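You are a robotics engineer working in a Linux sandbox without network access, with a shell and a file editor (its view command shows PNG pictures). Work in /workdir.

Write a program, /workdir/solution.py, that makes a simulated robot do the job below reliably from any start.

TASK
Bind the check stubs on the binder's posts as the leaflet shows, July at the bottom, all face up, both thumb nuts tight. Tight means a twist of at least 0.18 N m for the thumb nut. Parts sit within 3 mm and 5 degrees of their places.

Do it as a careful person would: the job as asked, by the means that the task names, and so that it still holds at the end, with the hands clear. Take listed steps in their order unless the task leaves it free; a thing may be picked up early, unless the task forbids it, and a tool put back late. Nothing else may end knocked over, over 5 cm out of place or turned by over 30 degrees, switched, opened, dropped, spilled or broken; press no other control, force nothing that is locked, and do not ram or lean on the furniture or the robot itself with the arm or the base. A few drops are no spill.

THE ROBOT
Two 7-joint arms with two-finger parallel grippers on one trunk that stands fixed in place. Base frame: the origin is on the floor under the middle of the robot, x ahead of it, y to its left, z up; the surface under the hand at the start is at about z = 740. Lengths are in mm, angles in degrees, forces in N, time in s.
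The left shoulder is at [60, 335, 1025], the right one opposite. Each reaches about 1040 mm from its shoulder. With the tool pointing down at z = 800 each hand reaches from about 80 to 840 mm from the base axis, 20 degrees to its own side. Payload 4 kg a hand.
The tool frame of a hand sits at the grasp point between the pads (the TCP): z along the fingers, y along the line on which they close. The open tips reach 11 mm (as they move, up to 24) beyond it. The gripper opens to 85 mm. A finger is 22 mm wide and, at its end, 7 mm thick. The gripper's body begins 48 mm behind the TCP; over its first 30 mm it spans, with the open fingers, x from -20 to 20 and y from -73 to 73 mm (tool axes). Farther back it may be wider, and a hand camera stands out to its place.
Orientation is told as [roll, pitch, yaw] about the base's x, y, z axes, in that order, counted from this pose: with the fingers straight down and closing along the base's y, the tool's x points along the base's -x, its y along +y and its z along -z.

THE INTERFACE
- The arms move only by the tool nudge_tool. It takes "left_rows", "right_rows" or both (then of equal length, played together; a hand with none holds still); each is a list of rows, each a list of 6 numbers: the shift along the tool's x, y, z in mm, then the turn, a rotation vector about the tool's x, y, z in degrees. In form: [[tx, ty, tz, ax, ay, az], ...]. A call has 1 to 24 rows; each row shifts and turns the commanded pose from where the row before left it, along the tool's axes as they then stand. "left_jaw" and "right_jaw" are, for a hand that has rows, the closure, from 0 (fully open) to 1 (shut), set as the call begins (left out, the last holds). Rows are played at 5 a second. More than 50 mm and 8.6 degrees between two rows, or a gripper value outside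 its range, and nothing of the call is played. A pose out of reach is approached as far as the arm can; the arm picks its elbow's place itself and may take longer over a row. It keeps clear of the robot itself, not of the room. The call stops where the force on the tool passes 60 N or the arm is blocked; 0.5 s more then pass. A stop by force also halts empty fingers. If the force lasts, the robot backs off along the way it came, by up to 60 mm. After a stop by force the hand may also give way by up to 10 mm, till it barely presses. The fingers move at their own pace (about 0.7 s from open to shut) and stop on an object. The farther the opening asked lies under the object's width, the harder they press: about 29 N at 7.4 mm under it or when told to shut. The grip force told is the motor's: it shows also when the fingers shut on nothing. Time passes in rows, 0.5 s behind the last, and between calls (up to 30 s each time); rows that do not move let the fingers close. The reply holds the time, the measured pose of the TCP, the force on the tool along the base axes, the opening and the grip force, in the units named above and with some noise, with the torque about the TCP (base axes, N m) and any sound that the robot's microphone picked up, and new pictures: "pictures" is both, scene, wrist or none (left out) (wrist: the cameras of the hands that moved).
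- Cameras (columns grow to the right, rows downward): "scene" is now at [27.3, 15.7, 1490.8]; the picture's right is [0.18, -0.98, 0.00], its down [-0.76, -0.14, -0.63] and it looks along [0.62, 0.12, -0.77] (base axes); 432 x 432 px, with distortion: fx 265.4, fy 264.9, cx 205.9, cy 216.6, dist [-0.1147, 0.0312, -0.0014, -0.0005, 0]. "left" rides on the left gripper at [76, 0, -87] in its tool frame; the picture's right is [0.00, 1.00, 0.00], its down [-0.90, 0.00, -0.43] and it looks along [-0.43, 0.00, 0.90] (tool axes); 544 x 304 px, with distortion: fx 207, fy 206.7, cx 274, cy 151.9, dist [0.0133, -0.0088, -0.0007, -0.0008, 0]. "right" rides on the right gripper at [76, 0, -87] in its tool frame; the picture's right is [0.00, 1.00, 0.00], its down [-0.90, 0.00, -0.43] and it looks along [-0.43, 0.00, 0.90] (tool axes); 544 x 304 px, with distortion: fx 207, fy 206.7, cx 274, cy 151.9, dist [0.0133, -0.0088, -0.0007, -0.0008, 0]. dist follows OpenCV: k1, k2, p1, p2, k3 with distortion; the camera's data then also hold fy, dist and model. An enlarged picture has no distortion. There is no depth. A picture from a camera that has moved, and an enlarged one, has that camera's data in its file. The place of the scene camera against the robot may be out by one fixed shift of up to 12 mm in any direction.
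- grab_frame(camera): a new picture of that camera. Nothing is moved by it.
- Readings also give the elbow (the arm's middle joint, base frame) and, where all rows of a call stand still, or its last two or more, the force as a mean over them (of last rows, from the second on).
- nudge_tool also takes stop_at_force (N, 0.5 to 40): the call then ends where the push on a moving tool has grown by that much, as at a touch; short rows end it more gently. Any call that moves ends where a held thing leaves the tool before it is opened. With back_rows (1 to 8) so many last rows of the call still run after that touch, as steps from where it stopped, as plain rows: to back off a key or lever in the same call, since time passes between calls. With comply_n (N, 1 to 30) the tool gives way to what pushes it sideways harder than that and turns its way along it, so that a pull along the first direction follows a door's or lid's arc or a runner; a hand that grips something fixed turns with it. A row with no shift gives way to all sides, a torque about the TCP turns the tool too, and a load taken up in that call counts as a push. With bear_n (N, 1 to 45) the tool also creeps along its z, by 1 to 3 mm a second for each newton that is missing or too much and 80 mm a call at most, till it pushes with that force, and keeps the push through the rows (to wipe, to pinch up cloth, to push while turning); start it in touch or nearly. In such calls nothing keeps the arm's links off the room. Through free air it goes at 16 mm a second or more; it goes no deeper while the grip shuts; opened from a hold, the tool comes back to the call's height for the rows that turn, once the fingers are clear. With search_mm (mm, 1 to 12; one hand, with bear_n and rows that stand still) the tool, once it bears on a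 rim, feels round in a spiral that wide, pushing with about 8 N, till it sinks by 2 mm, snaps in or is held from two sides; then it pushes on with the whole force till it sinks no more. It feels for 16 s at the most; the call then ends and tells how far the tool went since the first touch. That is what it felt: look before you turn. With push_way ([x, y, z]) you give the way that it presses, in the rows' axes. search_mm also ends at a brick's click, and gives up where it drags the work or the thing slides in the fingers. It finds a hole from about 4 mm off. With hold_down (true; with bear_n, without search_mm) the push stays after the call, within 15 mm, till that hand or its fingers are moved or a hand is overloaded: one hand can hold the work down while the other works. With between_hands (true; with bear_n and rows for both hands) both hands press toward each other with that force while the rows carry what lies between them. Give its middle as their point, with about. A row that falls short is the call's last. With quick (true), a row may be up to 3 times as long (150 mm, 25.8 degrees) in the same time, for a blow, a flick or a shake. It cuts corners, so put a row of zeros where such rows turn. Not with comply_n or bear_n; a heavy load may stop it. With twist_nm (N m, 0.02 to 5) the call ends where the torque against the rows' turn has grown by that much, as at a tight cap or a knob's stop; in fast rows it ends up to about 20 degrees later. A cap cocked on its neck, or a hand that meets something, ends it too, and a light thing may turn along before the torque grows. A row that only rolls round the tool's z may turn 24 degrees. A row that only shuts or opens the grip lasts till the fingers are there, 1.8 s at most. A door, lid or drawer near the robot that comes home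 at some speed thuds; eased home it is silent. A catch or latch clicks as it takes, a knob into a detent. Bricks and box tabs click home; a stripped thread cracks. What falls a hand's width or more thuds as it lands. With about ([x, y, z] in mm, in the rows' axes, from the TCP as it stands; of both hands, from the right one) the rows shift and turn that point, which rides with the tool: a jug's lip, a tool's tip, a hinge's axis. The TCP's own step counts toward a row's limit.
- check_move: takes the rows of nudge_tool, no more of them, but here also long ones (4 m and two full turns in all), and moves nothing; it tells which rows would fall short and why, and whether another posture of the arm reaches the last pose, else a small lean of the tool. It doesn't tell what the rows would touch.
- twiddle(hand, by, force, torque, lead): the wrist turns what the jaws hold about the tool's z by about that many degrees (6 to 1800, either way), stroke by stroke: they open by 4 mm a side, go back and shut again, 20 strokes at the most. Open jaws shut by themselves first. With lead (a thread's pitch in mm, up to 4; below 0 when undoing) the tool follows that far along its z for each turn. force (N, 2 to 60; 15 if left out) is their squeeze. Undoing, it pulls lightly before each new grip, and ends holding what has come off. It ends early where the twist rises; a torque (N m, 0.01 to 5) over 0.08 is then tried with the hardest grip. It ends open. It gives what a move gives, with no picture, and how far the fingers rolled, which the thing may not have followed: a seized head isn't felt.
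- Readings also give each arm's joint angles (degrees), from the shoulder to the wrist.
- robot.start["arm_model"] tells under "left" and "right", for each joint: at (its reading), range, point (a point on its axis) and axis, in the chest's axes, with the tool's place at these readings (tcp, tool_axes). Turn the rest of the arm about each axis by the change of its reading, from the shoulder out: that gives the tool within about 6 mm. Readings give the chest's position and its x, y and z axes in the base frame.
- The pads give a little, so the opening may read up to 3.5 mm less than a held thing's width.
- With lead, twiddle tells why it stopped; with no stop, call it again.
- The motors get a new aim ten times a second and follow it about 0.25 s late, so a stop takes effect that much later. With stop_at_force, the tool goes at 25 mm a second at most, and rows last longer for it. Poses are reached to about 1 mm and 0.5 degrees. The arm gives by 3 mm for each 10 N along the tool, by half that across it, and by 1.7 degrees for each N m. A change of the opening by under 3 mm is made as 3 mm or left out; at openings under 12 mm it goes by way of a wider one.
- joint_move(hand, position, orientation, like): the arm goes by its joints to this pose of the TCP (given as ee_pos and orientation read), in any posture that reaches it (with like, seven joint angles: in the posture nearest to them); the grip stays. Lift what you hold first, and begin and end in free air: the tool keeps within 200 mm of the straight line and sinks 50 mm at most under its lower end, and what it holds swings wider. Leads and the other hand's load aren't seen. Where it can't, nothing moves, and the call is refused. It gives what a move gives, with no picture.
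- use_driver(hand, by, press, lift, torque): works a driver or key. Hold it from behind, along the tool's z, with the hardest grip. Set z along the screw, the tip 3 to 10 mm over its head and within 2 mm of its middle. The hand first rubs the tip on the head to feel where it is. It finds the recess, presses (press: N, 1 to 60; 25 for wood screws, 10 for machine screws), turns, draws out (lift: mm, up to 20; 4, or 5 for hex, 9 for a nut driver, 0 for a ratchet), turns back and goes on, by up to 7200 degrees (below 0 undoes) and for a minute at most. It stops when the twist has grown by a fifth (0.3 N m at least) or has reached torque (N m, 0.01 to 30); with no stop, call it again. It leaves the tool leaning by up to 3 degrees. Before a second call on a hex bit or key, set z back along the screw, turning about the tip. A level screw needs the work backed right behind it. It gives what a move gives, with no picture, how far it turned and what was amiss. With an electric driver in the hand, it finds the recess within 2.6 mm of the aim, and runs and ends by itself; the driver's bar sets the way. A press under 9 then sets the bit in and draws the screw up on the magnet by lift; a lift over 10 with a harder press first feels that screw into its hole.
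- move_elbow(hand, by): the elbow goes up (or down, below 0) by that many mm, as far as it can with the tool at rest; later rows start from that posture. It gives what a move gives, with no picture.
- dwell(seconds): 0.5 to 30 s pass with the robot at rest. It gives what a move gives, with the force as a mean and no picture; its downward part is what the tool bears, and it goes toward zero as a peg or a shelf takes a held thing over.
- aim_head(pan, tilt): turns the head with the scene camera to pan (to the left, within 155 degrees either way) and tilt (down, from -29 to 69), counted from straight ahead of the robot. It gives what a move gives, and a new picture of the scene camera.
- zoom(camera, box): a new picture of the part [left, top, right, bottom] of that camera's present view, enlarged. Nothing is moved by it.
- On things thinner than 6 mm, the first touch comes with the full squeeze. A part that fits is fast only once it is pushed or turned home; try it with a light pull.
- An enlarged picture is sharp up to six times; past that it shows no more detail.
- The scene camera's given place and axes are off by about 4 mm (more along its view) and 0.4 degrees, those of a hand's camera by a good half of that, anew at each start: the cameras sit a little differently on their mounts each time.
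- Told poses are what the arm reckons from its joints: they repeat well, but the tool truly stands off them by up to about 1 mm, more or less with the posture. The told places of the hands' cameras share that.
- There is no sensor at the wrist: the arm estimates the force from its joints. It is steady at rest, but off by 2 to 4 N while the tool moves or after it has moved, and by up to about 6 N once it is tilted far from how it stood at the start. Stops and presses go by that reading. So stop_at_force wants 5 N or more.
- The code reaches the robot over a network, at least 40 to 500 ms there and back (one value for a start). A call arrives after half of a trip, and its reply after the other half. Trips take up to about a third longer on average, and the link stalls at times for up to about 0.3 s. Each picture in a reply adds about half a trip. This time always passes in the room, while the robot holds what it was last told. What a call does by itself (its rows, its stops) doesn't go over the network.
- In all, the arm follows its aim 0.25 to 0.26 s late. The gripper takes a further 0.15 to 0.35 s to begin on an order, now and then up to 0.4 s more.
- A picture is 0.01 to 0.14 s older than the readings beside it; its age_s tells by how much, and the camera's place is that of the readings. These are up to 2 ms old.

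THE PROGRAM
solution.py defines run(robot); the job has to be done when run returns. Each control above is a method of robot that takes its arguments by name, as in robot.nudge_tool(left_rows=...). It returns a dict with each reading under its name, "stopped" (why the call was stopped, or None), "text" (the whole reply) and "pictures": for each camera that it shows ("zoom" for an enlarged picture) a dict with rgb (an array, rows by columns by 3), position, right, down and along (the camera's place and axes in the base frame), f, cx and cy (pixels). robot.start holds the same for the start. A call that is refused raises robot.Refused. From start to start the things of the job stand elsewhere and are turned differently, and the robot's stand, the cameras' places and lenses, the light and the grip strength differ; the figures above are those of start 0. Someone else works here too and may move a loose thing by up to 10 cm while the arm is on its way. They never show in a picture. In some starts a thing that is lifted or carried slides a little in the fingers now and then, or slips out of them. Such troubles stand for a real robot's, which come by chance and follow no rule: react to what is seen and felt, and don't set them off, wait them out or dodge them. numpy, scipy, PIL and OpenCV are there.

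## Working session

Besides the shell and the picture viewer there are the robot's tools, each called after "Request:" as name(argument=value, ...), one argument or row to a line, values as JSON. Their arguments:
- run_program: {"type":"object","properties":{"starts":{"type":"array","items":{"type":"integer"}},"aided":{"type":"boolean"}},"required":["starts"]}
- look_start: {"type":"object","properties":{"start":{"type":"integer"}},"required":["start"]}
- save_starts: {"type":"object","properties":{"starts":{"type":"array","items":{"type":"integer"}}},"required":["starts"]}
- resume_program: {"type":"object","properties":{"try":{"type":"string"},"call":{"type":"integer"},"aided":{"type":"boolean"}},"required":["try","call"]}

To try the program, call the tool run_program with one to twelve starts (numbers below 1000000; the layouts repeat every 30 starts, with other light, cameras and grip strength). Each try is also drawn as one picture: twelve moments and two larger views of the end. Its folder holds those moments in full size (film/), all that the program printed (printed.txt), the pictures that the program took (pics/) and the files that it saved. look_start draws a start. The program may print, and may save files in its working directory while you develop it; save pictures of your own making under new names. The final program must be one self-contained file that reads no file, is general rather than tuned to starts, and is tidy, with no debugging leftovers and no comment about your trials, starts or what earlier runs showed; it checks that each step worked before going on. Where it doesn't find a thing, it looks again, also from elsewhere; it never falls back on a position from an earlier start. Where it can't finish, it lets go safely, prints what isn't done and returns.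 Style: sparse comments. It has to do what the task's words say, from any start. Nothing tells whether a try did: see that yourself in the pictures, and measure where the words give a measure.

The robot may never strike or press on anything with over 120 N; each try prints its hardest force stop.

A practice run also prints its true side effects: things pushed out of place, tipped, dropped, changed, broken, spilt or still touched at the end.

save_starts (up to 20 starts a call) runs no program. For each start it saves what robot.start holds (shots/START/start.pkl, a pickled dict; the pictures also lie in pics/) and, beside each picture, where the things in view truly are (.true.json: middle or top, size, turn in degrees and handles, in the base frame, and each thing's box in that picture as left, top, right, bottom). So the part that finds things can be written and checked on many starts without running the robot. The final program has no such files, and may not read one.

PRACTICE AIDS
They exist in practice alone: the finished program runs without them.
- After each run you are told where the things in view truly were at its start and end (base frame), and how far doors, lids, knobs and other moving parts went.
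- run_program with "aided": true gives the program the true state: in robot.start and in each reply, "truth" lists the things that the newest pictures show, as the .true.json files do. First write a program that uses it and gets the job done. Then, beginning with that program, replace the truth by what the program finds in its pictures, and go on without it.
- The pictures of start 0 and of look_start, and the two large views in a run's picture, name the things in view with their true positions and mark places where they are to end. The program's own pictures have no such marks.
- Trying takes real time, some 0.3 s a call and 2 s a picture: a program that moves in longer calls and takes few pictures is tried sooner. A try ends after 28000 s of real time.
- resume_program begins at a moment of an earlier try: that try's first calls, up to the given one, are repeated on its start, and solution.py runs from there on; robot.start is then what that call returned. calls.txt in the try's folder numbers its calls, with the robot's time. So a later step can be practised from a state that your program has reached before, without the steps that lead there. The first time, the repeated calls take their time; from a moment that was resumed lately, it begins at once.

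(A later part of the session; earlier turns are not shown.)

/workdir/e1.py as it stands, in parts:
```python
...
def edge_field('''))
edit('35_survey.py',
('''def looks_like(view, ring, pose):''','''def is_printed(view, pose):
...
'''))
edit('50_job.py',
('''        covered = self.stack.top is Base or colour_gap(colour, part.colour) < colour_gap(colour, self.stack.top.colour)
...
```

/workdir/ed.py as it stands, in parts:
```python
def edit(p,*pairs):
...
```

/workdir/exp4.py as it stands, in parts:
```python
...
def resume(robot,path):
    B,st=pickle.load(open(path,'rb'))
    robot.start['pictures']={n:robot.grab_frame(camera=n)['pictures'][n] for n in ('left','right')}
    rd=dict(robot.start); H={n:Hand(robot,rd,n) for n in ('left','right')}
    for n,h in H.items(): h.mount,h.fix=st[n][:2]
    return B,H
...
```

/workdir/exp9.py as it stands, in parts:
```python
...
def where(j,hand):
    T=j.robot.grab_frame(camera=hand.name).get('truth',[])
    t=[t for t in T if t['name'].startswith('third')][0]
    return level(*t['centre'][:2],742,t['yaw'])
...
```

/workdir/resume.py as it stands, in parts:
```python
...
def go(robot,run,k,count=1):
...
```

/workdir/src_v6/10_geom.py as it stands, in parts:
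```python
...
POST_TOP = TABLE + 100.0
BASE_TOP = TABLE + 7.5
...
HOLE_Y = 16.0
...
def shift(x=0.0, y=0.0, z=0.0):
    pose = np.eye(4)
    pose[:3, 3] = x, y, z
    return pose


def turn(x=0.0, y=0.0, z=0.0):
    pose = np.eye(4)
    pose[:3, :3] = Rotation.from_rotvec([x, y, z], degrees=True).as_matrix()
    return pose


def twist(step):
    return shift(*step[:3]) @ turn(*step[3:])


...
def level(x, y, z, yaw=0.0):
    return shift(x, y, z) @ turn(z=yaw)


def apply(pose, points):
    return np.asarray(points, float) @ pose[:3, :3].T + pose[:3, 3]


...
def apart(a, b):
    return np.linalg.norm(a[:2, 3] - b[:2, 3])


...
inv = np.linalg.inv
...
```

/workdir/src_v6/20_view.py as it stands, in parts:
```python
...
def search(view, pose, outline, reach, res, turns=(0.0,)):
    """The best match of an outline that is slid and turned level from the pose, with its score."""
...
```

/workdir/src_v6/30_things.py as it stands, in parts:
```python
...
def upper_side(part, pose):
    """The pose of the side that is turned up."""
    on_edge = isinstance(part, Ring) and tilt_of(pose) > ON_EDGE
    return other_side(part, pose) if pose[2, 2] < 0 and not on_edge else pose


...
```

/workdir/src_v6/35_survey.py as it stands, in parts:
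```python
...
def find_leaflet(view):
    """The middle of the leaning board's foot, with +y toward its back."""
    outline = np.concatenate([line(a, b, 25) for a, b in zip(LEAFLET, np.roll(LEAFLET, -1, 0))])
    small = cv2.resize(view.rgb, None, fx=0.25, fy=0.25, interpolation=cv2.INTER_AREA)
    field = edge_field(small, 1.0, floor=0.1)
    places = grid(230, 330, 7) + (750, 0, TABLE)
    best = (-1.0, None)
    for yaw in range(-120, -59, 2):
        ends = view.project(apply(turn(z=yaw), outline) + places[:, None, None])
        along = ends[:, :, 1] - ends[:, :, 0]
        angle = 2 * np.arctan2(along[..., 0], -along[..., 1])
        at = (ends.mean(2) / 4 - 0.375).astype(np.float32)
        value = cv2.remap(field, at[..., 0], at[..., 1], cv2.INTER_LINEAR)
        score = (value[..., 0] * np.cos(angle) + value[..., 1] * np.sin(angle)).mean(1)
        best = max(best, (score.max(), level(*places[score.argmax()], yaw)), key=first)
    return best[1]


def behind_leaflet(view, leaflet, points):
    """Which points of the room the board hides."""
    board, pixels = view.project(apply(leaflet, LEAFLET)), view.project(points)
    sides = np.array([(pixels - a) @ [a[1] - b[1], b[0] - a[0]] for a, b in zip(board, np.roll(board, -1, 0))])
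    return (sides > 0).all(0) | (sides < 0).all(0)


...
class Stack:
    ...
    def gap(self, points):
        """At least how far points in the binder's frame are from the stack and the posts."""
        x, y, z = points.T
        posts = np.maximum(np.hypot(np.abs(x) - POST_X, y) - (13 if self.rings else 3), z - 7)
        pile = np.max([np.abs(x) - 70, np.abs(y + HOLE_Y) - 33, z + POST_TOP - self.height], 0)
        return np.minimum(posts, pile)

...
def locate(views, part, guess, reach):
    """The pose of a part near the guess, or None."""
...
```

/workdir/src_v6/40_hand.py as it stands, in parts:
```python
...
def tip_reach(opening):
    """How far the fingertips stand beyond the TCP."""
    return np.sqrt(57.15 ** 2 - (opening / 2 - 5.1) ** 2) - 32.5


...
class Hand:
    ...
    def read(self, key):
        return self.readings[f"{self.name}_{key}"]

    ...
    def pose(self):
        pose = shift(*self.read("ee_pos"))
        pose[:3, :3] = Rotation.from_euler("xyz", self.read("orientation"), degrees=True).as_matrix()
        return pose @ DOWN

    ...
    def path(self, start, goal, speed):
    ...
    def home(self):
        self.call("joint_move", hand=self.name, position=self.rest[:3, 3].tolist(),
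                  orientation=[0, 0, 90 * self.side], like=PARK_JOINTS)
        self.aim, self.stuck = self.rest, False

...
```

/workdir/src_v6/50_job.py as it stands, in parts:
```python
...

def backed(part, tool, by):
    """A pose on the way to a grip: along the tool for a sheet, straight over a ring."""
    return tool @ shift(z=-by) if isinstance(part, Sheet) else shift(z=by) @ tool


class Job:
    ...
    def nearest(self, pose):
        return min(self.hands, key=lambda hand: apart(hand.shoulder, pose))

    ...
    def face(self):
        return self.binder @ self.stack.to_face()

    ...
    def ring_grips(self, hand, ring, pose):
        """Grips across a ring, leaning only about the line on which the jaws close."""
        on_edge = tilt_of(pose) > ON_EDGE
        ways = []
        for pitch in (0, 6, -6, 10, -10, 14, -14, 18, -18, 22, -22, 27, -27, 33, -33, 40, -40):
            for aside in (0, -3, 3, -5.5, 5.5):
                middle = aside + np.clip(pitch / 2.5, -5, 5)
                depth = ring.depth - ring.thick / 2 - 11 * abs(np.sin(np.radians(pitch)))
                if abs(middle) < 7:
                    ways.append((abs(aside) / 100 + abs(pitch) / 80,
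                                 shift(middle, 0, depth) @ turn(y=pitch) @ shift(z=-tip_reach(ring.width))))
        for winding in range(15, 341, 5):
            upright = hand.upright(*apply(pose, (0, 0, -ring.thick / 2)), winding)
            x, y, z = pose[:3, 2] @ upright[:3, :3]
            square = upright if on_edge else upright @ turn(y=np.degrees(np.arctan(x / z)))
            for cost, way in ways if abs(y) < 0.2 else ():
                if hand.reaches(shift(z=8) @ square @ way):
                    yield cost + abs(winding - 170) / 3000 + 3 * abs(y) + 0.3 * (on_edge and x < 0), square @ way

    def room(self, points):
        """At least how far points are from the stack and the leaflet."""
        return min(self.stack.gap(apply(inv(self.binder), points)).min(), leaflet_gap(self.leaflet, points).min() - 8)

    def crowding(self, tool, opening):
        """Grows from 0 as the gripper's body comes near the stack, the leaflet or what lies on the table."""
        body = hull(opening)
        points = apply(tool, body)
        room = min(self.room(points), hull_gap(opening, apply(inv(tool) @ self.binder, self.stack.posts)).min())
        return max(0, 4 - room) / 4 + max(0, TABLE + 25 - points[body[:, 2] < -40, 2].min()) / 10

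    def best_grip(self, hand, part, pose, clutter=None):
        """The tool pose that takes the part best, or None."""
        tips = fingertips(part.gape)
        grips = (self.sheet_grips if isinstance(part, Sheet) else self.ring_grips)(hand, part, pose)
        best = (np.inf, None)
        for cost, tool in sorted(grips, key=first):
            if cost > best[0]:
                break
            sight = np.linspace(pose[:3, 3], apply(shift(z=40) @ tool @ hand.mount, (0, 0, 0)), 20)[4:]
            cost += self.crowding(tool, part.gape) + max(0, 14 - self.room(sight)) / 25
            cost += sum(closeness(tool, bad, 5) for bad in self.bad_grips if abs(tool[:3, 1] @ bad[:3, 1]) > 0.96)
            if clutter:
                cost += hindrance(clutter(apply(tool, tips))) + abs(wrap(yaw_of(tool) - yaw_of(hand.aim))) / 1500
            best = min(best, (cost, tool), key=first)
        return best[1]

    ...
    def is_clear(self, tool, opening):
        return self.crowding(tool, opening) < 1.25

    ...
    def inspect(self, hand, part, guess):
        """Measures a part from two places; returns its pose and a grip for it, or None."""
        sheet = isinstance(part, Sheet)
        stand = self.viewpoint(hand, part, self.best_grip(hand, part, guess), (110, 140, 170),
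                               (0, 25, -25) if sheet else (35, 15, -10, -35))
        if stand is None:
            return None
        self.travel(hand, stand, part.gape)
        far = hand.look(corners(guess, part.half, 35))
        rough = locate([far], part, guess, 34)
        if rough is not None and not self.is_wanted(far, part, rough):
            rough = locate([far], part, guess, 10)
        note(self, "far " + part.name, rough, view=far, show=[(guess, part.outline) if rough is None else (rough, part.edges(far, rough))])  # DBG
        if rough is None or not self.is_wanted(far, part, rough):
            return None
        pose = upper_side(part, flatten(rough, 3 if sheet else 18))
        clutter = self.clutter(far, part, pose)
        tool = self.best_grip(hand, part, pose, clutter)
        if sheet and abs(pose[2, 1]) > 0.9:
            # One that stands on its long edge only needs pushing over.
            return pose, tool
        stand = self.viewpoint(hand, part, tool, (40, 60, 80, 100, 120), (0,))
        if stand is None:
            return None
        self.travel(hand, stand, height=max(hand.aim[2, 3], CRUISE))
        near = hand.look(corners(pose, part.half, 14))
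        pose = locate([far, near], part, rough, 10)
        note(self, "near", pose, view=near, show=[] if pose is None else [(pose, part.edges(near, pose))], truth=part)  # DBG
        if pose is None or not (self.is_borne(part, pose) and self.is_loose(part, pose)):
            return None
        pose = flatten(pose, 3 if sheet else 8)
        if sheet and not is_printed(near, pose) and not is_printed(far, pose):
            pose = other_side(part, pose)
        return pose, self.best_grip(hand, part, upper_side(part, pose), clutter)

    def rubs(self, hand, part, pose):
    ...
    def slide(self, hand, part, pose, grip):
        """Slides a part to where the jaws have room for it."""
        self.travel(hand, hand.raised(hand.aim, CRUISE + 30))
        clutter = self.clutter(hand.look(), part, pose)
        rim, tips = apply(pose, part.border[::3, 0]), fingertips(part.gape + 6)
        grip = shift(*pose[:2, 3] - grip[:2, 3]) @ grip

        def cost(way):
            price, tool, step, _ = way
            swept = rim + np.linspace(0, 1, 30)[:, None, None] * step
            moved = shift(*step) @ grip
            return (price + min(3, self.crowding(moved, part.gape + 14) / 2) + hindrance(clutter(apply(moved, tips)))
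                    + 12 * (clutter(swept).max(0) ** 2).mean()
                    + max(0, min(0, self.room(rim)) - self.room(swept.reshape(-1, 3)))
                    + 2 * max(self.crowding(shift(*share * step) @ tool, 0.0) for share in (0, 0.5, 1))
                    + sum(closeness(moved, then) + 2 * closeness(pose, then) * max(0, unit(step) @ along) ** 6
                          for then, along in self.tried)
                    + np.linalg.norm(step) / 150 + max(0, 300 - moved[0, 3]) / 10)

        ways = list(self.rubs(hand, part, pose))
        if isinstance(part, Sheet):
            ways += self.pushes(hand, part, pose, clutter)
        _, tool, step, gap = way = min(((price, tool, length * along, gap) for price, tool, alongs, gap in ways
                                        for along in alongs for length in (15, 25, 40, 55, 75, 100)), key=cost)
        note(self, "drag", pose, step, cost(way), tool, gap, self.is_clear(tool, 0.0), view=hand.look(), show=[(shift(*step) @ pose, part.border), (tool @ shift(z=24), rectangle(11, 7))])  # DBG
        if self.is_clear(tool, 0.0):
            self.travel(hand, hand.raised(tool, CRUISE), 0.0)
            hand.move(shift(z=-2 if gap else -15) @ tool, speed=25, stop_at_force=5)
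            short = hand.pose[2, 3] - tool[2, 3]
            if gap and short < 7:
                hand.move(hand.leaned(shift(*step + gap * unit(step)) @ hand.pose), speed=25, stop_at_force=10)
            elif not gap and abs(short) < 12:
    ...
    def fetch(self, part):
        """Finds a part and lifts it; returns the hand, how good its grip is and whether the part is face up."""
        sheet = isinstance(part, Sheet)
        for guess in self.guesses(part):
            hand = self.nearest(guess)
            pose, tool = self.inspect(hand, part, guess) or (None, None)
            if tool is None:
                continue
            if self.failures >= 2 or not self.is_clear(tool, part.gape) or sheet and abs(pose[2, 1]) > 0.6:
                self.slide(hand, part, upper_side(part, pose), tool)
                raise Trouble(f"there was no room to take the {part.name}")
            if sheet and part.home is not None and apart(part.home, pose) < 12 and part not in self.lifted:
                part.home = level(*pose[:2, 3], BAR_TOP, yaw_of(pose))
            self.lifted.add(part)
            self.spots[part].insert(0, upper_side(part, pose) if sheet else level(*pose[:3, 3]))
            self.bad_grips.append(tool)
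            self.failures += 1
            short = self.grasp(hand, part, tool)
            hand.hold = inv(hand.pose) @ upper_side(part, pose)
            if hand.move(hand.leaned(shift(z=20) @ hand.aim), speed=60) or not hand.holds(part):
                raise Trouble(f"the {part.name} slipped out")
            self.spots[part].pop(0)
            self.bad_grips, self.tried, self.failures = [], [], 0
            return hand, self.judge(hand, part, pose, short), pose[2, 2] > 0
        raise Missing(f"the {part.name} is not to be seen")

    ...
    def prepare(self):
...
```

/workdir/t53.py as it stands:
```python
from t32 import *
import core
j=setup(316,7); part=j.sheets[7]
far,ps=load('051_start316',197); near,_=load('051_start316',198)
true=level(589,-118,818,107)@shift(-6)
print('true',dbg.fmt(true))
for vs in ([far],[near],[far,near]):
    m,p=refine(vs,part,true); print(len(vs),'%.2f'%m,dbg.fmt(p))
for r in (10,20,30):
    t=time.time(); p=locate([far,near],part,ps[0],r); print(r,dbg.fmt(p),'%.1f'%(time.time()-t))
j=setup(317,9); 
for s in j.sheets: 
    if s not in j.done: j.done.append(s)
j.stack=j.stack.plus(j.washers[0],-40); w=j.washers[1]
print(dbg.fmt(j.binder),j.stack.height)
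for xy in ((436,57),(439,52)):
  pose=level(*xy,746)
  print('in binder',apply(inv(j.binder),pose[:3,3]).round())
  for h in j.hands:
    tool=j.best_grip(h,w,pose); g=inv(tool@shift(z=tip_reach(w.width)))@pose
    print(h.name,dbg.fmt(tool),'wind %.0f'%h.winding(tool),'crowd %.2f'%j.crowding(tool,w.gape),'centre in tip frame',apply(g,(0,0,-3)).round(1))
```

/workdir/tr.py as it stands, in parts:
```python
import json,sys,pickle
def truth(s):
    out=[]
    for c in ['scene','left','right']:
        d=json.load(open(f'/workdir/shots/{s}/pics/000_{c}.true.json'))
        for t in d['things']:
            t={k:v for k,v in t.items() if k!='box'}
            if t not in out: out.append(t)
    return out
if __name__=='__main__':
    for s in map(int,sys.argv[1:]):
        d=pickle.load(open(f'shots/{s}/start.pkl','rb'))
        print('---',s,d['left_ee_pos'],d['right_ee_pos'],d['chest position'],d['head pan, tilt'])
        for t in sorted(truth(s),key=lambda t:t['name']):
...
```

```bash
cd /workdir && python3 - <<'EOF'
from ed import edit
edit('35_survey.py',
('''        pile = np.max([np.abs(x) - 70, np.abs(y + HOLE_Y) - 33, z + POST_TOP - self.height], 0)
''','''        half = np.where(z + POST_TOP < BASE_TOP + 4, 33, 29)
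        pile = np.max([np.abs(x) - 70, np.abs(y + HOLE_Y) - half, z + POST_TOP - self.height], 0)
'''))
edit('50_job.py',
('''                if abs(middle) < 7:
                    ways.append((abs(aside) / 100 + abs(pitch) / 80,
                                 shift(middle, 0, depth) @ turn(y=pitch) @ shift(z=-tip_reach(ring.width))))
''','''                tips = shift(middle, 0, depth) @ turn(y=pitch)
                overlap = -apply(inv(tips), (0, 0, -ring.thick / 2))[2]
                if abs(middle) < 7:
                    ways.append((abs(aside) / 100 + abs(pitch) / 80 + max(0, 3.5 - overlap) / 2,
                                 tips @ shift(z=-tip_reach(ring.width))))
'''),
('''        """The tool pose that takes the part best, or None."""
''','''        """The cost and the tool pose, if there is one, of the best way to take the part."""
'''),
('''            cost += self.crowding(tool, part.gape) + max(0, 14 - self.room(sight)) / 25
''','''            cost += self.crowding(tool, part.gape) + np.interp(self.room(sight), (-3, 2, 14), (3, 0.5, 0))
'''),
('''        return best[1]

''','''        return best

    def hand_for(self, part, pose):
        """The nearer hand or, for a ring beside the stack, the one that gets at it better."""
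        if isinstance(part, Sheet) or apart(pose, self.face()) > 110:
            return self.nearest(pose)
        return min(self.hands, key=lambda hand: self.best_grip(hand, part, pose)[0] + apart(hand.shoulder, pose) / 2000)

'''),
('''self.best_grip(hand, part, guess), (110''','''self.best_grip(hand, part, guess)[1], (110'''),
('''        tool = self.best_grip(hand, part, pose, clutter)
''','''        _, tool = self.best_grip(hand, part, pose, clutter)
'''),
('''        pose = locate([far, near], part, rough, 10)
''','''        pose = locate([far, near], part, rough, 20 if sheet else 10)
'''),
('''        return pose, self.best_grip(hand, part, upper_side(part, pose), clutter)
''','''        return pose, self.best_grip(hand, part, upper_side(part, pose), clutter)[1]
'''),
('''            hand = self.nearest(guess)
''','''            hand = self.hand_for(part, guess)
'''),
('''or not self.is_clear(tool, part.gape) or sheet and abs(pose[2, 1]) > 0.6:''','''or not self.is_clear(tool, part.gape) or is_upended(part, pose):'''),
('''def backed(part, tool, by):''','''def is_upended(part, pose):
    """Whether a sheet leans too steeply on a long edge to be gripped across."""
    return isinstance(part, Sheet) and abs(pose[2, 1]) > 0.6


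def backed(part, tool, by):'''),
('''        grip = shift(*pose[:2, 3] - grip[:2, 3]) @ grip

''','''        grip = shift(*pose[:2, 3] - grip[:2, 3]) @ grip
        upended = is_upended(part, pose)
        lengths = (40, 55, 75, 100, 125) if upended else (15, 25, 40, 55, 75, 100)

'''),
('''                    + np.linalg.norm(step) / 150 + max(0, 300 - moved[0, 3]) / 10)
''','''                    + upended * max(0, 45 - self.room(pose[None, :3, 3] + step)) / 12
                    + np.linalg.norm(step) / 150 + max(0, 300 - moved[0, 3]) / 10)
'''),
('''for length in (15, 25, 40, 55, 75, 100)), key=cost)''','''for length in lengths), key=cost)'''))
EOF
python3 build.py && python3 lint.py; sed -i 's/tool=j.best_grip(h,w,pose);/c,tool=j.best_grip(h,w,pose); print("%.2f"%c,end=" ");/; s/for r in (10,20,30)/for r in ()/' t53.py; python3 t53.py | tail -7; grep -n " 49[0-2]\.\| 48[89]\." runs/051_start307/calls.txt | head -5;  grep -n " 131[3-6]\." runs/051_start316/calls.txt | head -5; grep -n " 195[5-9]\.\| 204[6-9]\." runs/051_start317/calls.txt | head -12
```

```text
UNUSED edges {'view', 'pose'}
UNUSED ways_to_lie {'view'}
1883 lines
[490.5 65.1 840.0 46.0 0.00] 821.5
in binder [-44.  34. -94.]
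0.41 left [430.3 63.0 765.4 133.5 33.0] wind 170 crowd 0.00 centre in tip frame [-5.3 -0.  -1.1]
0.08 right [432.0 60.8 763.4 -43.8 0.00] wind 91 crowd 0.00 centre in tip frame [-5.5  0.  -4. ]
in binder [-45.  28. -94.]
1.30 left [432.8 57.5 765.4 138.3 33.0] wind 175 crowd 0.72 centre in tip frame [-5.3  0.  -1.1]
0.36 right [435.0 56.0 764.4 -44.4 6.00] wind 91 crowd 0.21 centre in tip frame [-3.4  0.  -2.5]
295:295 489.6 s nudge_tool
296:296 489.8 s grab_frame
297:297 490.0 s grab_frame
298:298 491.4 s nudge_tool
746:746 1313.5 s nudge_tool
747:747 1315.2 s nudge_tool
748:748 1315.4 s grab_frame
749:749 1315.7 s grab_frame
1136:1136 1956.8 s nudge_tool
1137:1137 1958.6 s nudge_tool
1138:1138 1958.7 s zoom
1193:1193 2046.3 s nudge_tool
1194:1194 2047.9 s nudge_tool
1195:1195 2048.0 s grab_frame
1196:1196 2048.2 s grab_frame
```

```bash
cd /workdir; cat > solution.py <<'EOF'
import sys; sys.path.insert(0,'/workdir')
import resume
def run(robot): resume.go(robot,'051_start317',10)
EOF
```

```text
(no output)
```

Request:
resume_program(
  try="051_start317",
  call=1194,
  aided=true,
)

```text
start 317: the program crashed; ended at 2165 s after 78 calls; force stops 0; side effects: none; picture: runs/052_start317/film.png
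truly, at the start (base frame, mm): binder back middle [502.0, 54.0, 790.0], turned 46.0 degrees; july stub bundle middle [500.0, -296.0, 757.0], turned -93.0 degrees; august stub bundle middle [428.0, 400.0, 757.0], turned -90.0 degrees; september stub bundle middle [422.0, -134.0, 757.0], turned -97.0 degrees; third quarter divider middle [520.0, 240.0, 753.0], turned -87.0 degrees; october stub bundle middle [520.0, 400.0, 757.0], turned -89.0 degrees; november stub bundle middle [408.0, -287.0, 757.0], turned -96.0 degrees; december stub bundle middle [428.0, 246.0, 757.0], turned -93.0 degrees; fourth quarter divider middle [513.0, -148.0, 753.0], turned -93.0 degrees; binder cover middle [612.0, 400.0, 754.0], turned -90.0 degrees; post washer middle [636.0, 237.0, 747.0], turned 31.0 degrees; post washer middle [691.0, 265.0, 743.0], turned 55.0 degrees; thumb nut middle [644.0, -140.0, 751.0], turned 44.0 degrees; thumb nut middle [580.0, -206.0, 751.0], turned 21.0 degrees; right stub tray middle [506.0, -222.0, 746.0], turned -95.0 degrees; left stub tray middle [520.0, 320.0, 746.0], turned -90.0 degrees
truly, at the end (base frame, mm): binder back middle [502.0, 53.0, 790.0], turned 47.0 degrees; july stub bundle middle [502.0, 53.0, 753.0], turned 47.0 degrees; august stub bundle middle [502.0, 53.0, 764.0], turned 47.0 degrees; september stub bundle middle [502.0, 53.0, 775.0], turned 47.0 degrees; october stub bundle middle [503.0, 53.0, 788.0], turned 47.0 degrees; november stub bundle middle [503.0, 53.0, 799.0], turned 47.0 degrees; december stub bundle middle [503.0, 53.0, 810.0], turned 46.0 degrees; fourth quarter divider middle [507.0, 57.0, 817.0], turned 47.0 degrees; binder cover middle [502.0, 53.0, 820.0], turned 47.0 degrees; post washer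 middle [439.0, 52.0, 743.0], turned 6.0 degrees; post washer middle [463.0, 35.0, 825.0], turned 20.0 degrees; thumb nut middle [644.0, -140.0, 751.0], turned 44.0 degrees; thumb nut middle [580.0, -206.0, 751.0], turned 21.0 degrees; left stub tray middle [520.0, 320.0, 746.0], turned -90.0 degrees; right stub tray middle [506.0, -222.0, 746.0], turned -95.0 degrees; binder leaflet middle [826.0, 24.0, 873.0], turned -88.0 degrees
Traceback (most recent call last):
  File "solution.py", line 3, in run
    def run(robot): resume.go(robot,'051_start317',10)
                    ~~~~~~~~~^^^^^^^^^^^^^^^^^^^^^^^^^
  File "/workdir/resume.py", line 23, in go
    j.prepare()
    ~~~~~~~~~^^
  File "/workdir/core.py", line 1880, in prepare
    raise Trouble("the posts are not to be seen")
core.Trouble: the posts are not to be seen
```

```bash
cd /workdir && python3 sh.py 052_start317 0 9999 | cut -c1-400; sed -i "s/'051_start317',10/'051_start316',7/" solution.py
```

```text
S02
```

Request:
resume_program(
  try="051_start316",
  call=747,
  aided=true,
)

```text
start 316: the program crashed; ended at 1403 s after 63 calls; force stops 0; side effects: stub aug was dropped, not set down; stub dec was dropped, not set down; stub oct was dropped, not set down; stub nov was dropped, not set down; picture: runs/053_start316/film.png
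truly, at the start (base frame, mm): binder back middle [570.0, -114.0, 790.0], turned 103.0 degrees; july stub bundle middle [520.0, -444.0, 757.0], turned -88.0 degrees; august stub bundle middle [428.0, 250.0, 757.0], turned -90.0 degrees; september stub bundle middle [428.0, -290.0, 757.0], turned -92.0 degrees; third quarter divider middle [520.0, 90.0, 753.0], turned -87.0 degrees; october stub bundle middle [520.0, 250.0, 757.0], turned -89.0 degrees; november stub bundle middle [428.0, -444.0, 757.0], turned -91.0 degrees; december stub bundle middle [428.0, 96.0, 757.0], turned -93.0 degrees; fourth quarter divider middle [520.0, -296.0, 753.0], turned -88.0 degrees; binder cover middle [612.0, 250.0, 754.0], turned -90.0 degrees; post washer middle [703.0, 200.0, 743.0], turned 49.0 degrees; post washer middle [687.0, 102.0, 743.0], turned 122.0 degrees; thumb nut middle [640.0, -388.0, 751.0], turned -73.0 degrees; thumb nut middle [635.0, -445.0, 751.0], turned 64.0 degrees; right stub tray middle [520.0, -370.0, 746.0], turned -90.0 degrees; left stub tray middle [520.0, 170.0, 746.0], turned -90.0 degrees
truly, at the end (base frame, mm): binder back middle [570.0, -114.0, 790.0], turned 103.0 degrees; july stub bundle middle [570.0, -115.0, 753.0], turned 103.0 degrees; august stub bundle middle [569.0, -115.0, 764.0], turned 103.0 degrees; september stub bundle middle [570.0, -115.0, 775.0], turned 103.0 degrees; third quarter divider middle [568.0, -108.0, 782.0], turned 103.0 degrees; october stub bundle middle [569.0, -114.0, 788.0], turned 103.0 degrees; november stub bundle middle [570.0, -114.0, 799.0], turned 102.0 degrees; december stub bundle middle [569.0, -114.0, 810.0], turned 103.0 degrees; fourth quarter divider middle [589.0, -118.0, 817.0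], turned 107.0 degrees; binder cover middle [612.0, 250.0, 754.0], turned -90.0 degrees; post washer middle [703.0, 200.0, 743.0], turned 49.0 degrees; post washer middle [687.0, 102.0, 743.0], turned 122.0 degrees; thumb nut middle [640.0, -388.0, 751.0], turned -73.0 degrees; thumb nut middle [635.0, -445.0, 751.0], turned 64.0 degrees; right stub tray middle [520.0, -370.0, 746.0], turned -90.0 degrees
Traceback (most recent call last):
  File "solution.py", line 3, in run
    def run(robot): resume.go(robot,'051_start316',7)
                    ~~~~~~~~~^^^^^^^^^^^^^^^^^^^^^^^^
  File "/workdir/resume.py", line 23, in go
    j.prepare()
    ~~~~~~~~~^^
  File "/workdir/core.py", line 1879, in prepare
    if not any(self.calibrate(hand, needed) for needed in (8, 8, 7, 6)):
           ~~~^^^^^^^^^^^^^^^^^^^^^^^^^^^^^^^^^^^^^^^^^^^^^^^^^^^^^^^^^
  File "/workdir/core.py", line 1879, in <genexpr>
    if not any(self.calibrate(hand, needed) for needed in (8, 8, 7, 6)):
               ~~~~~~~~~~~~~~^^^^^^^^^^^^^^
  File "/workdir/core.py", line 1260, in calibrate
    self.confirm_binder(lambda: self.sight_binder(hand))
    ~~~~~~~~~~~~~~~~~~~^^^^^^^^^^^^^^^^^^^^^^^^^^^^^^^^^
  File "/workdir/core.py", line 1223, in confirm_binder
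    raise Missing("the binder is not to be seen")
core.Missing: the binder is not to be seen
```

```bash
cd /workdir && python3 sh.py 053_start316 0 9999 | cut -c1-400; sed -i "s/'051_start316',7/'051_start307',3/" solution.py
```

```text
S02
```

Request:
resume_program(
  try="051_start307",
  call=295,
  aided=true,
)

```text
start 307: the program ran to its end; ended at 770 s after 154 calls; force stops 0; side effects: none; picture: runs/054_start307/film.png
truly, at the start (base frame, mm): binder back middle [533.0, 62.0, 790.0], turned -160.0 degrees; july stub bundle middle [512.0, -273.0, 757.0], turned -89.0 degrees; august stub bundle middle [416.0, 395.0, 757.0], turned -92.0 degrees; september stub bundle middle [422.0, -118.0, 757.0], turned -93.0 degrees; third quarter divider middle [503.0, 232.0, 753.0], turned -89.0 degrees; october stub bundle middle [508.0, 392.0, 757.0], turned -91.0 degrees; november stub bundle middle [420.0, -272.0, 757.0], turned -92.0 degrees; december stub bundle middle [411.0, 242.0, 757.0], turned -95.0 degrees; fourth quarter divider middle [514.0, -125.0, 753.0], turned -89.0 degrees; binder cover middle [600.0, 389.0, 754.0], turned -92.0 degrees; post washer middle [663.0, 226.0, 743.0], turned 109.0 degrees; post washer middle [741.0, 356.0, 743.0], turned 39.0 degrees; thumb nut middle [753.0, -275.0, 747.0], turned 123.0 degrees; thumb nut middle [608.0, -306.0, 751.0], turned 177.0 degrees; left stub tray middle [505.0, 312.0, 746.0], turned -92.0 degrees; right stub tray middle [513.0, -199.0, 746.0], turned -91.0 degrees
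truly, at the end (base frame, mm): binder back middle [533.0, 62.0, 790.0], turned -160.0 degrees; july stub bundle middle [533.0, 61.0, 753.0], turned -160.0 degrees; august stub bundle middle [533.0, 61.0, 764.0], turned -160.0 degrees; september stub bundle middle [533.0, 61.0, 775.0], turned -160.0 degrees; third quarter divider middle [527.0, 60.0, 782.0], turned -160.0 degrees; october stub bundle middle [508.0, 392.0, 757.0], turned -91.0 degrees; november stub bundle middle [420.0, -272.0, 757.0], turned -92.0 degrees; december stub bundle middle [411.0, 242.0, 757.0], turned -94.0 degrees; fourth quarter divider middle [514.0, -125.0, 753.0], turned -89.0 degrees; binder cover middle [600.0, 389.0, 754.0], turned -92.0 degrees; thumb nut middle [753.0, -275.0, 747.0], turned 123.0 degrees; thumb nut middle [608.0, -306.0, 751.0], turned 177.0 degrees; left stub tray middle [505.0, 312.0, 746.0], turned -92.0 degrees; right stub tray middle [513.0, -199.0, 746.0], turned -91.0 degrees
Trying again: there was no room to take the third quarter divider
Trying again: there was no room to take the third quarter divider
Trying again: there was no room to take the third quarter divider
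MOUNTED third quarter divider
```

```bash
cd /workdir && python3 sh.py 054_start307 0 9999 | cut -c1-400; cp solution_v5.py solution.py
```

```text
S02 S22 n24[547 118 762 -164 52] RUB25[-121 -32] short-2.8 T[496 111 753 -167 28]
603 f30- n32[502 115 753 -167 28] RUB33[-73 -17] short-2.2 T[484 112 746 -170 10]
646 f37- n39[489 115 746 -170 10] RUB40[-74 -14] short-0.9 T[416 99 741 -170 0]
686 n45[421 102 741 -170 0] down4.7 shut53.9 set n47[496 238 753 -88 0] down-2.1 shut53.9 low press "MOUNTED divider"
```

```bash
cd /workdir && python3 - <<'EOF'
s=open('resume.py').read()
s=s.replace("""    j.prepare()
""","""    cal=[[float(x) for x in c.split()] for c in re.findall(r' calib \\[([^\\]]*)\\]',L)]
    for h,c in zip(j.hands,(cal[0],cal[-1])): h.fix=twist(c[:6]); h.home()
    j.binder=level(*cal[-1][6:8],POST_TOP,cal[-1][8])
    j.scene_shift=shift(*[float(x) for x in re.search(r' scene \\[([^\\]]*)\\]',L)[1].split()])
    j.spots={}
""")
open('resume.py','w').write(s)
EOF
grep -c " calib " runs/051_start317/log.txt runs/051_start316/log.txt; cat > solution.py <<'EOF'
import sys; sys.path.insert(0,'/workdir')
import resume
def run(robot): resume.go(robot,'051_start317',10)
EOF
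```

```text
runs/051_start317/log.txt:2
runs/051_start316/log.txt:2
```

Request:
resume_program(
  try="051_start317",
  call=1194,
  aided=true,
)

```text
start 317: the program ran to its end; ended at 2111 s after 39 calls; force stops 0; side effects: none; picture: runs/055_start317/film.png
truly, at the start (base frame, mm): binder back middle [502.0, 54.0, 790.0], turned 46.0 degrees; july stub bundle middle [500.0, -296.0, 757.0], turned -93.0 degrees; august stub bundle middle [428.0, 400.0, 757.0], turned -90.0 degrees; september stub bundle middle [422.0, -134.0, 757.0], turned -97.0 degrees; third quarter divider middle [520.0, 240.0, 753.0], turned -87.0 degrees; october stub bundle middle [520.0, 400.0, 757.0], turned -89.0 degrees; november stub bundle middle [408.0, -287.0, 757.0], turned -96.0 degrees; december stub bundle middle [428.0, 246.0, 757.0], turned -93.0 degrees; fourth quarter divider middle [513.0, -148.0, 753.0], turned -93.0 degrees; binder cover middle [612.0, 400.0, 754.0], turned -90.0 degrees; post washer middle [636.0, 237.0, 747.0], turned 31.0 degrees; post washer middle [691.0, 265.0, 743.0], turned 55.0 degrees; thumb nut middle [644.0, -140.0, 751.0], turned 44.0 degrees; thumb nut middle [580.0, -206.0, 751.0], turned 21.0 degrees; right stub tray middle [506.0, -222.0, 746.0], turned -95.0 degrees; left stub tray middle [520.0, 320.0, 746.0], turned -90.0 degrees
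truly, at the end (base frame, mm): binder back middle [502.0, 53.0, 790.0], turned 47.0 degrees; july stub bundle middle [502.0, 53.0, 753.0], turned 47.0 degrees; august stub bundle middle [502.0, 53.0, 764.0], turned 47.0 degrees; september stub bundle middle [502.0, 53.0, 775.0], turned 47.0 degrees; third quarter divider middle [506.0, 58.0, 782.0], turned 47.0 degrees; october stub bundle middle [503.0, 53.0, 788.0], turned 47.0 degrees; november stub bundle middle [503.0, 53.0, 799.0], turned 47.0 degrees; december stub bundle middle [503.0, 53.0, 810.0], turned 46.0 degrees; fourth quarter divider middle [507.0, 57.0, 817.0], turned 47.0 degrees; binder cover middle [502.0, 53.0, 820.0], turned 47.0 degrees; post washer middle [518.0, 94.0, 825.0], turned 5.0 degrees; post washer middle [463.0, 35.0, 825.0], turned 20.0 degrees; thumb nut middle [644.0, -140.0, 751.0], turned 44.0 degrees; thumb nut middle [580.0, -206.0, 751.0], turned 21.0 degrees; left stub tray middle [520.0, 320.0, 746.0], turned -90.0 degrees; right stub tray middle [506.0, -222.0, 746.0], turned -95.0 degrees
MOUNTED washer
```

```bash
cd /workdir && python3 sh.py 055_start317 0 9999 | cut -c1-400; sed -i "s/'051_start317',10/'051_start316',7/" solution.py
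```

```text
S02 S03 n05[440 51 746 -0 1] down0.8 shut20.8 low "MOUNTED washer"
```

Request:
resume_program(
  try="051_start316",
  call=747,
  aided=true,
)

```text
start 316: the program ran to its end; ended at 1854 s after 284 calls; force stops 0; side effects: stub aug was dropped, not set down; stub dec was dropped, not set down; stub oct was dropped, not set down; stub nov was dropped, not set down; picture: runs/056_start316/film.png
truly, at the start (base frame, mm): binder back middle [570.0, -114.0, 790.0], turned 103.0 degrees; july stub bundle middle [520.0, -444.0, 757.0], turned -88.0 degrees; august stub bundle middle [428.0, 250.0, 757.0], turned -90.0 degrees; september stub bundle middle [428.0, -290.0, 757.0], turned -92.0 degrees; third quarter divider middle [520.0, 90.0, 753.0], turned -87.0 degrees; october stub bundle middle [520.0, 250.0, 757.0], turned -89.0 degrees; november stub bundle middle [428.0, -444.0, 757.0], turned -91.0 degrees; december stub bundle middle [428.0, 96.0, 757.0], turned -93.0 degrees; fourth quarter divider middle [520.0, -296.0, 753.0], turned -88.0 degrees; binder cover middle [612.0, 250.0, 754.0], turned -90.0 degrees; post washer middle [703.0, 200.0, 743.0], turned 49.0 degrees; post washer middle [687.0, 102.0, 743.0], turned 122.0 degrees; thumb nut middle [640.0, -388.0, 751.0], turned -73.0 degrees; thumb nut middle [635.0, -445.0, 751.0], turned 64.0 degrees; right stub tray middle [520.0, -370.0, 746.0], turned -90.0 degrees; left stub tray middle [520.0, 170.0, 746.0], turned -90.0 degrees
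truly, at the end (base frame, mm): binder back middle [570.0, -114.0, 790.0], turned 103.0 degrees; july stub bundle middle [570.0, -115.0, 753.0], turned 103.0 degrees; august stub bundle middle [569.0, -115.0, 764.0], turned 103.0 degrees; september stub bundle middle [570.0, -114.0, 775.0], turned 103.0 degrees; third quarter divider middle [568.0, -108.0, 782.0], turned 103.0 degrees; october stub bundle middle [569.0, -114.0, 788.0], turned 103.0 degrees; november stub bundle middle [570.0, -114.0, 799.0], turned 102.0 degrees; december stub bundle middle [570.0, -113.0, 810.0], turned 103.0 degrees; fourth quarter divider middle [569.0, -109.0, 817.0], turned 103.0 degrees; binder cover middle [612.0, 250.0, 754.0], turned -90.0 degrees; thumb nut middle [640.0, -388.0, 751.0], turned -73.0 degrees; thumb nut middle [635.0, -445.0, 751.0], turned 64.0 degrees; right stub tray middle [520.0, -370.0, 746.0], turned -90.0 degrees
Trying again: there was no room to take the fourth quarter divider
Trying again: there was no room to take the fourth quarter divider
Trying again: there was no room to take the fourth quarter divider
Trying again: there was no room to take the fourth quarter divider
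Trying again: there was no room to take the fourth quarter divider
Trying again: there was no room to take the fourth quarter divider
Trying again: there was no room to take the fourth quarter divider
Trying again: there was no room to take the fourth quarter divider
Trying again: there was no room to take the fourth quarter divider
MOUNTED fourth quarter divider
```

```bash
cd /workdir && python3 sh.py 056_start316 0 9999 | cut -c1-400; cp solution_v5.py solution.py
```

```text
S02 S03 n05[591 -124 816 106 0] RUB06[-4 14] short-2.4 T[586 -110 817 107 0]
1373 n11[589 -117 817 107 0] RUB12[24 7]notclear T[586 -110 817 107 0]
1402 n17[589 -116 818 107 0] RUB18[-4 14] short-2.6 T[585 -103 817 107 0]
1428 n23[587 -108 817 106 0] RUB24[-14 -4] short-2.3STOP T[576 -104 820 103 4]
1458 n29[585 -109 817 103 1] RUB30[12 22] short0.2 T[594 -89 817 102 1]
1488 f34- f35- f36- S37 n40[633 -85 742 -76 1] RUB41[25 -97] short13.6STOP T[631 -78 741 104 180]
1579 f45- n47[633 -84 741 -76 1] RUB48[39 7] short0.6 T[654 -73 741 104 180]
1624 n53[656 -79 741 -76 1] RUB54[-4 15] short4.1 T[652 -64 741 104 180]
1658 n59[654 -70 741 -76 0] RUB60[39 10] short4.2 T[671 -61 741 118 180]
1699 n65[674 -67 741 -62 1] down6.3 shut54.0 set n67[506 100 756 -88 1] down-2.0 shut54.0 handed set n70[425 -294 754 89 0] down-1.5 shut54.0 low press "MOUNTED divider"
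```

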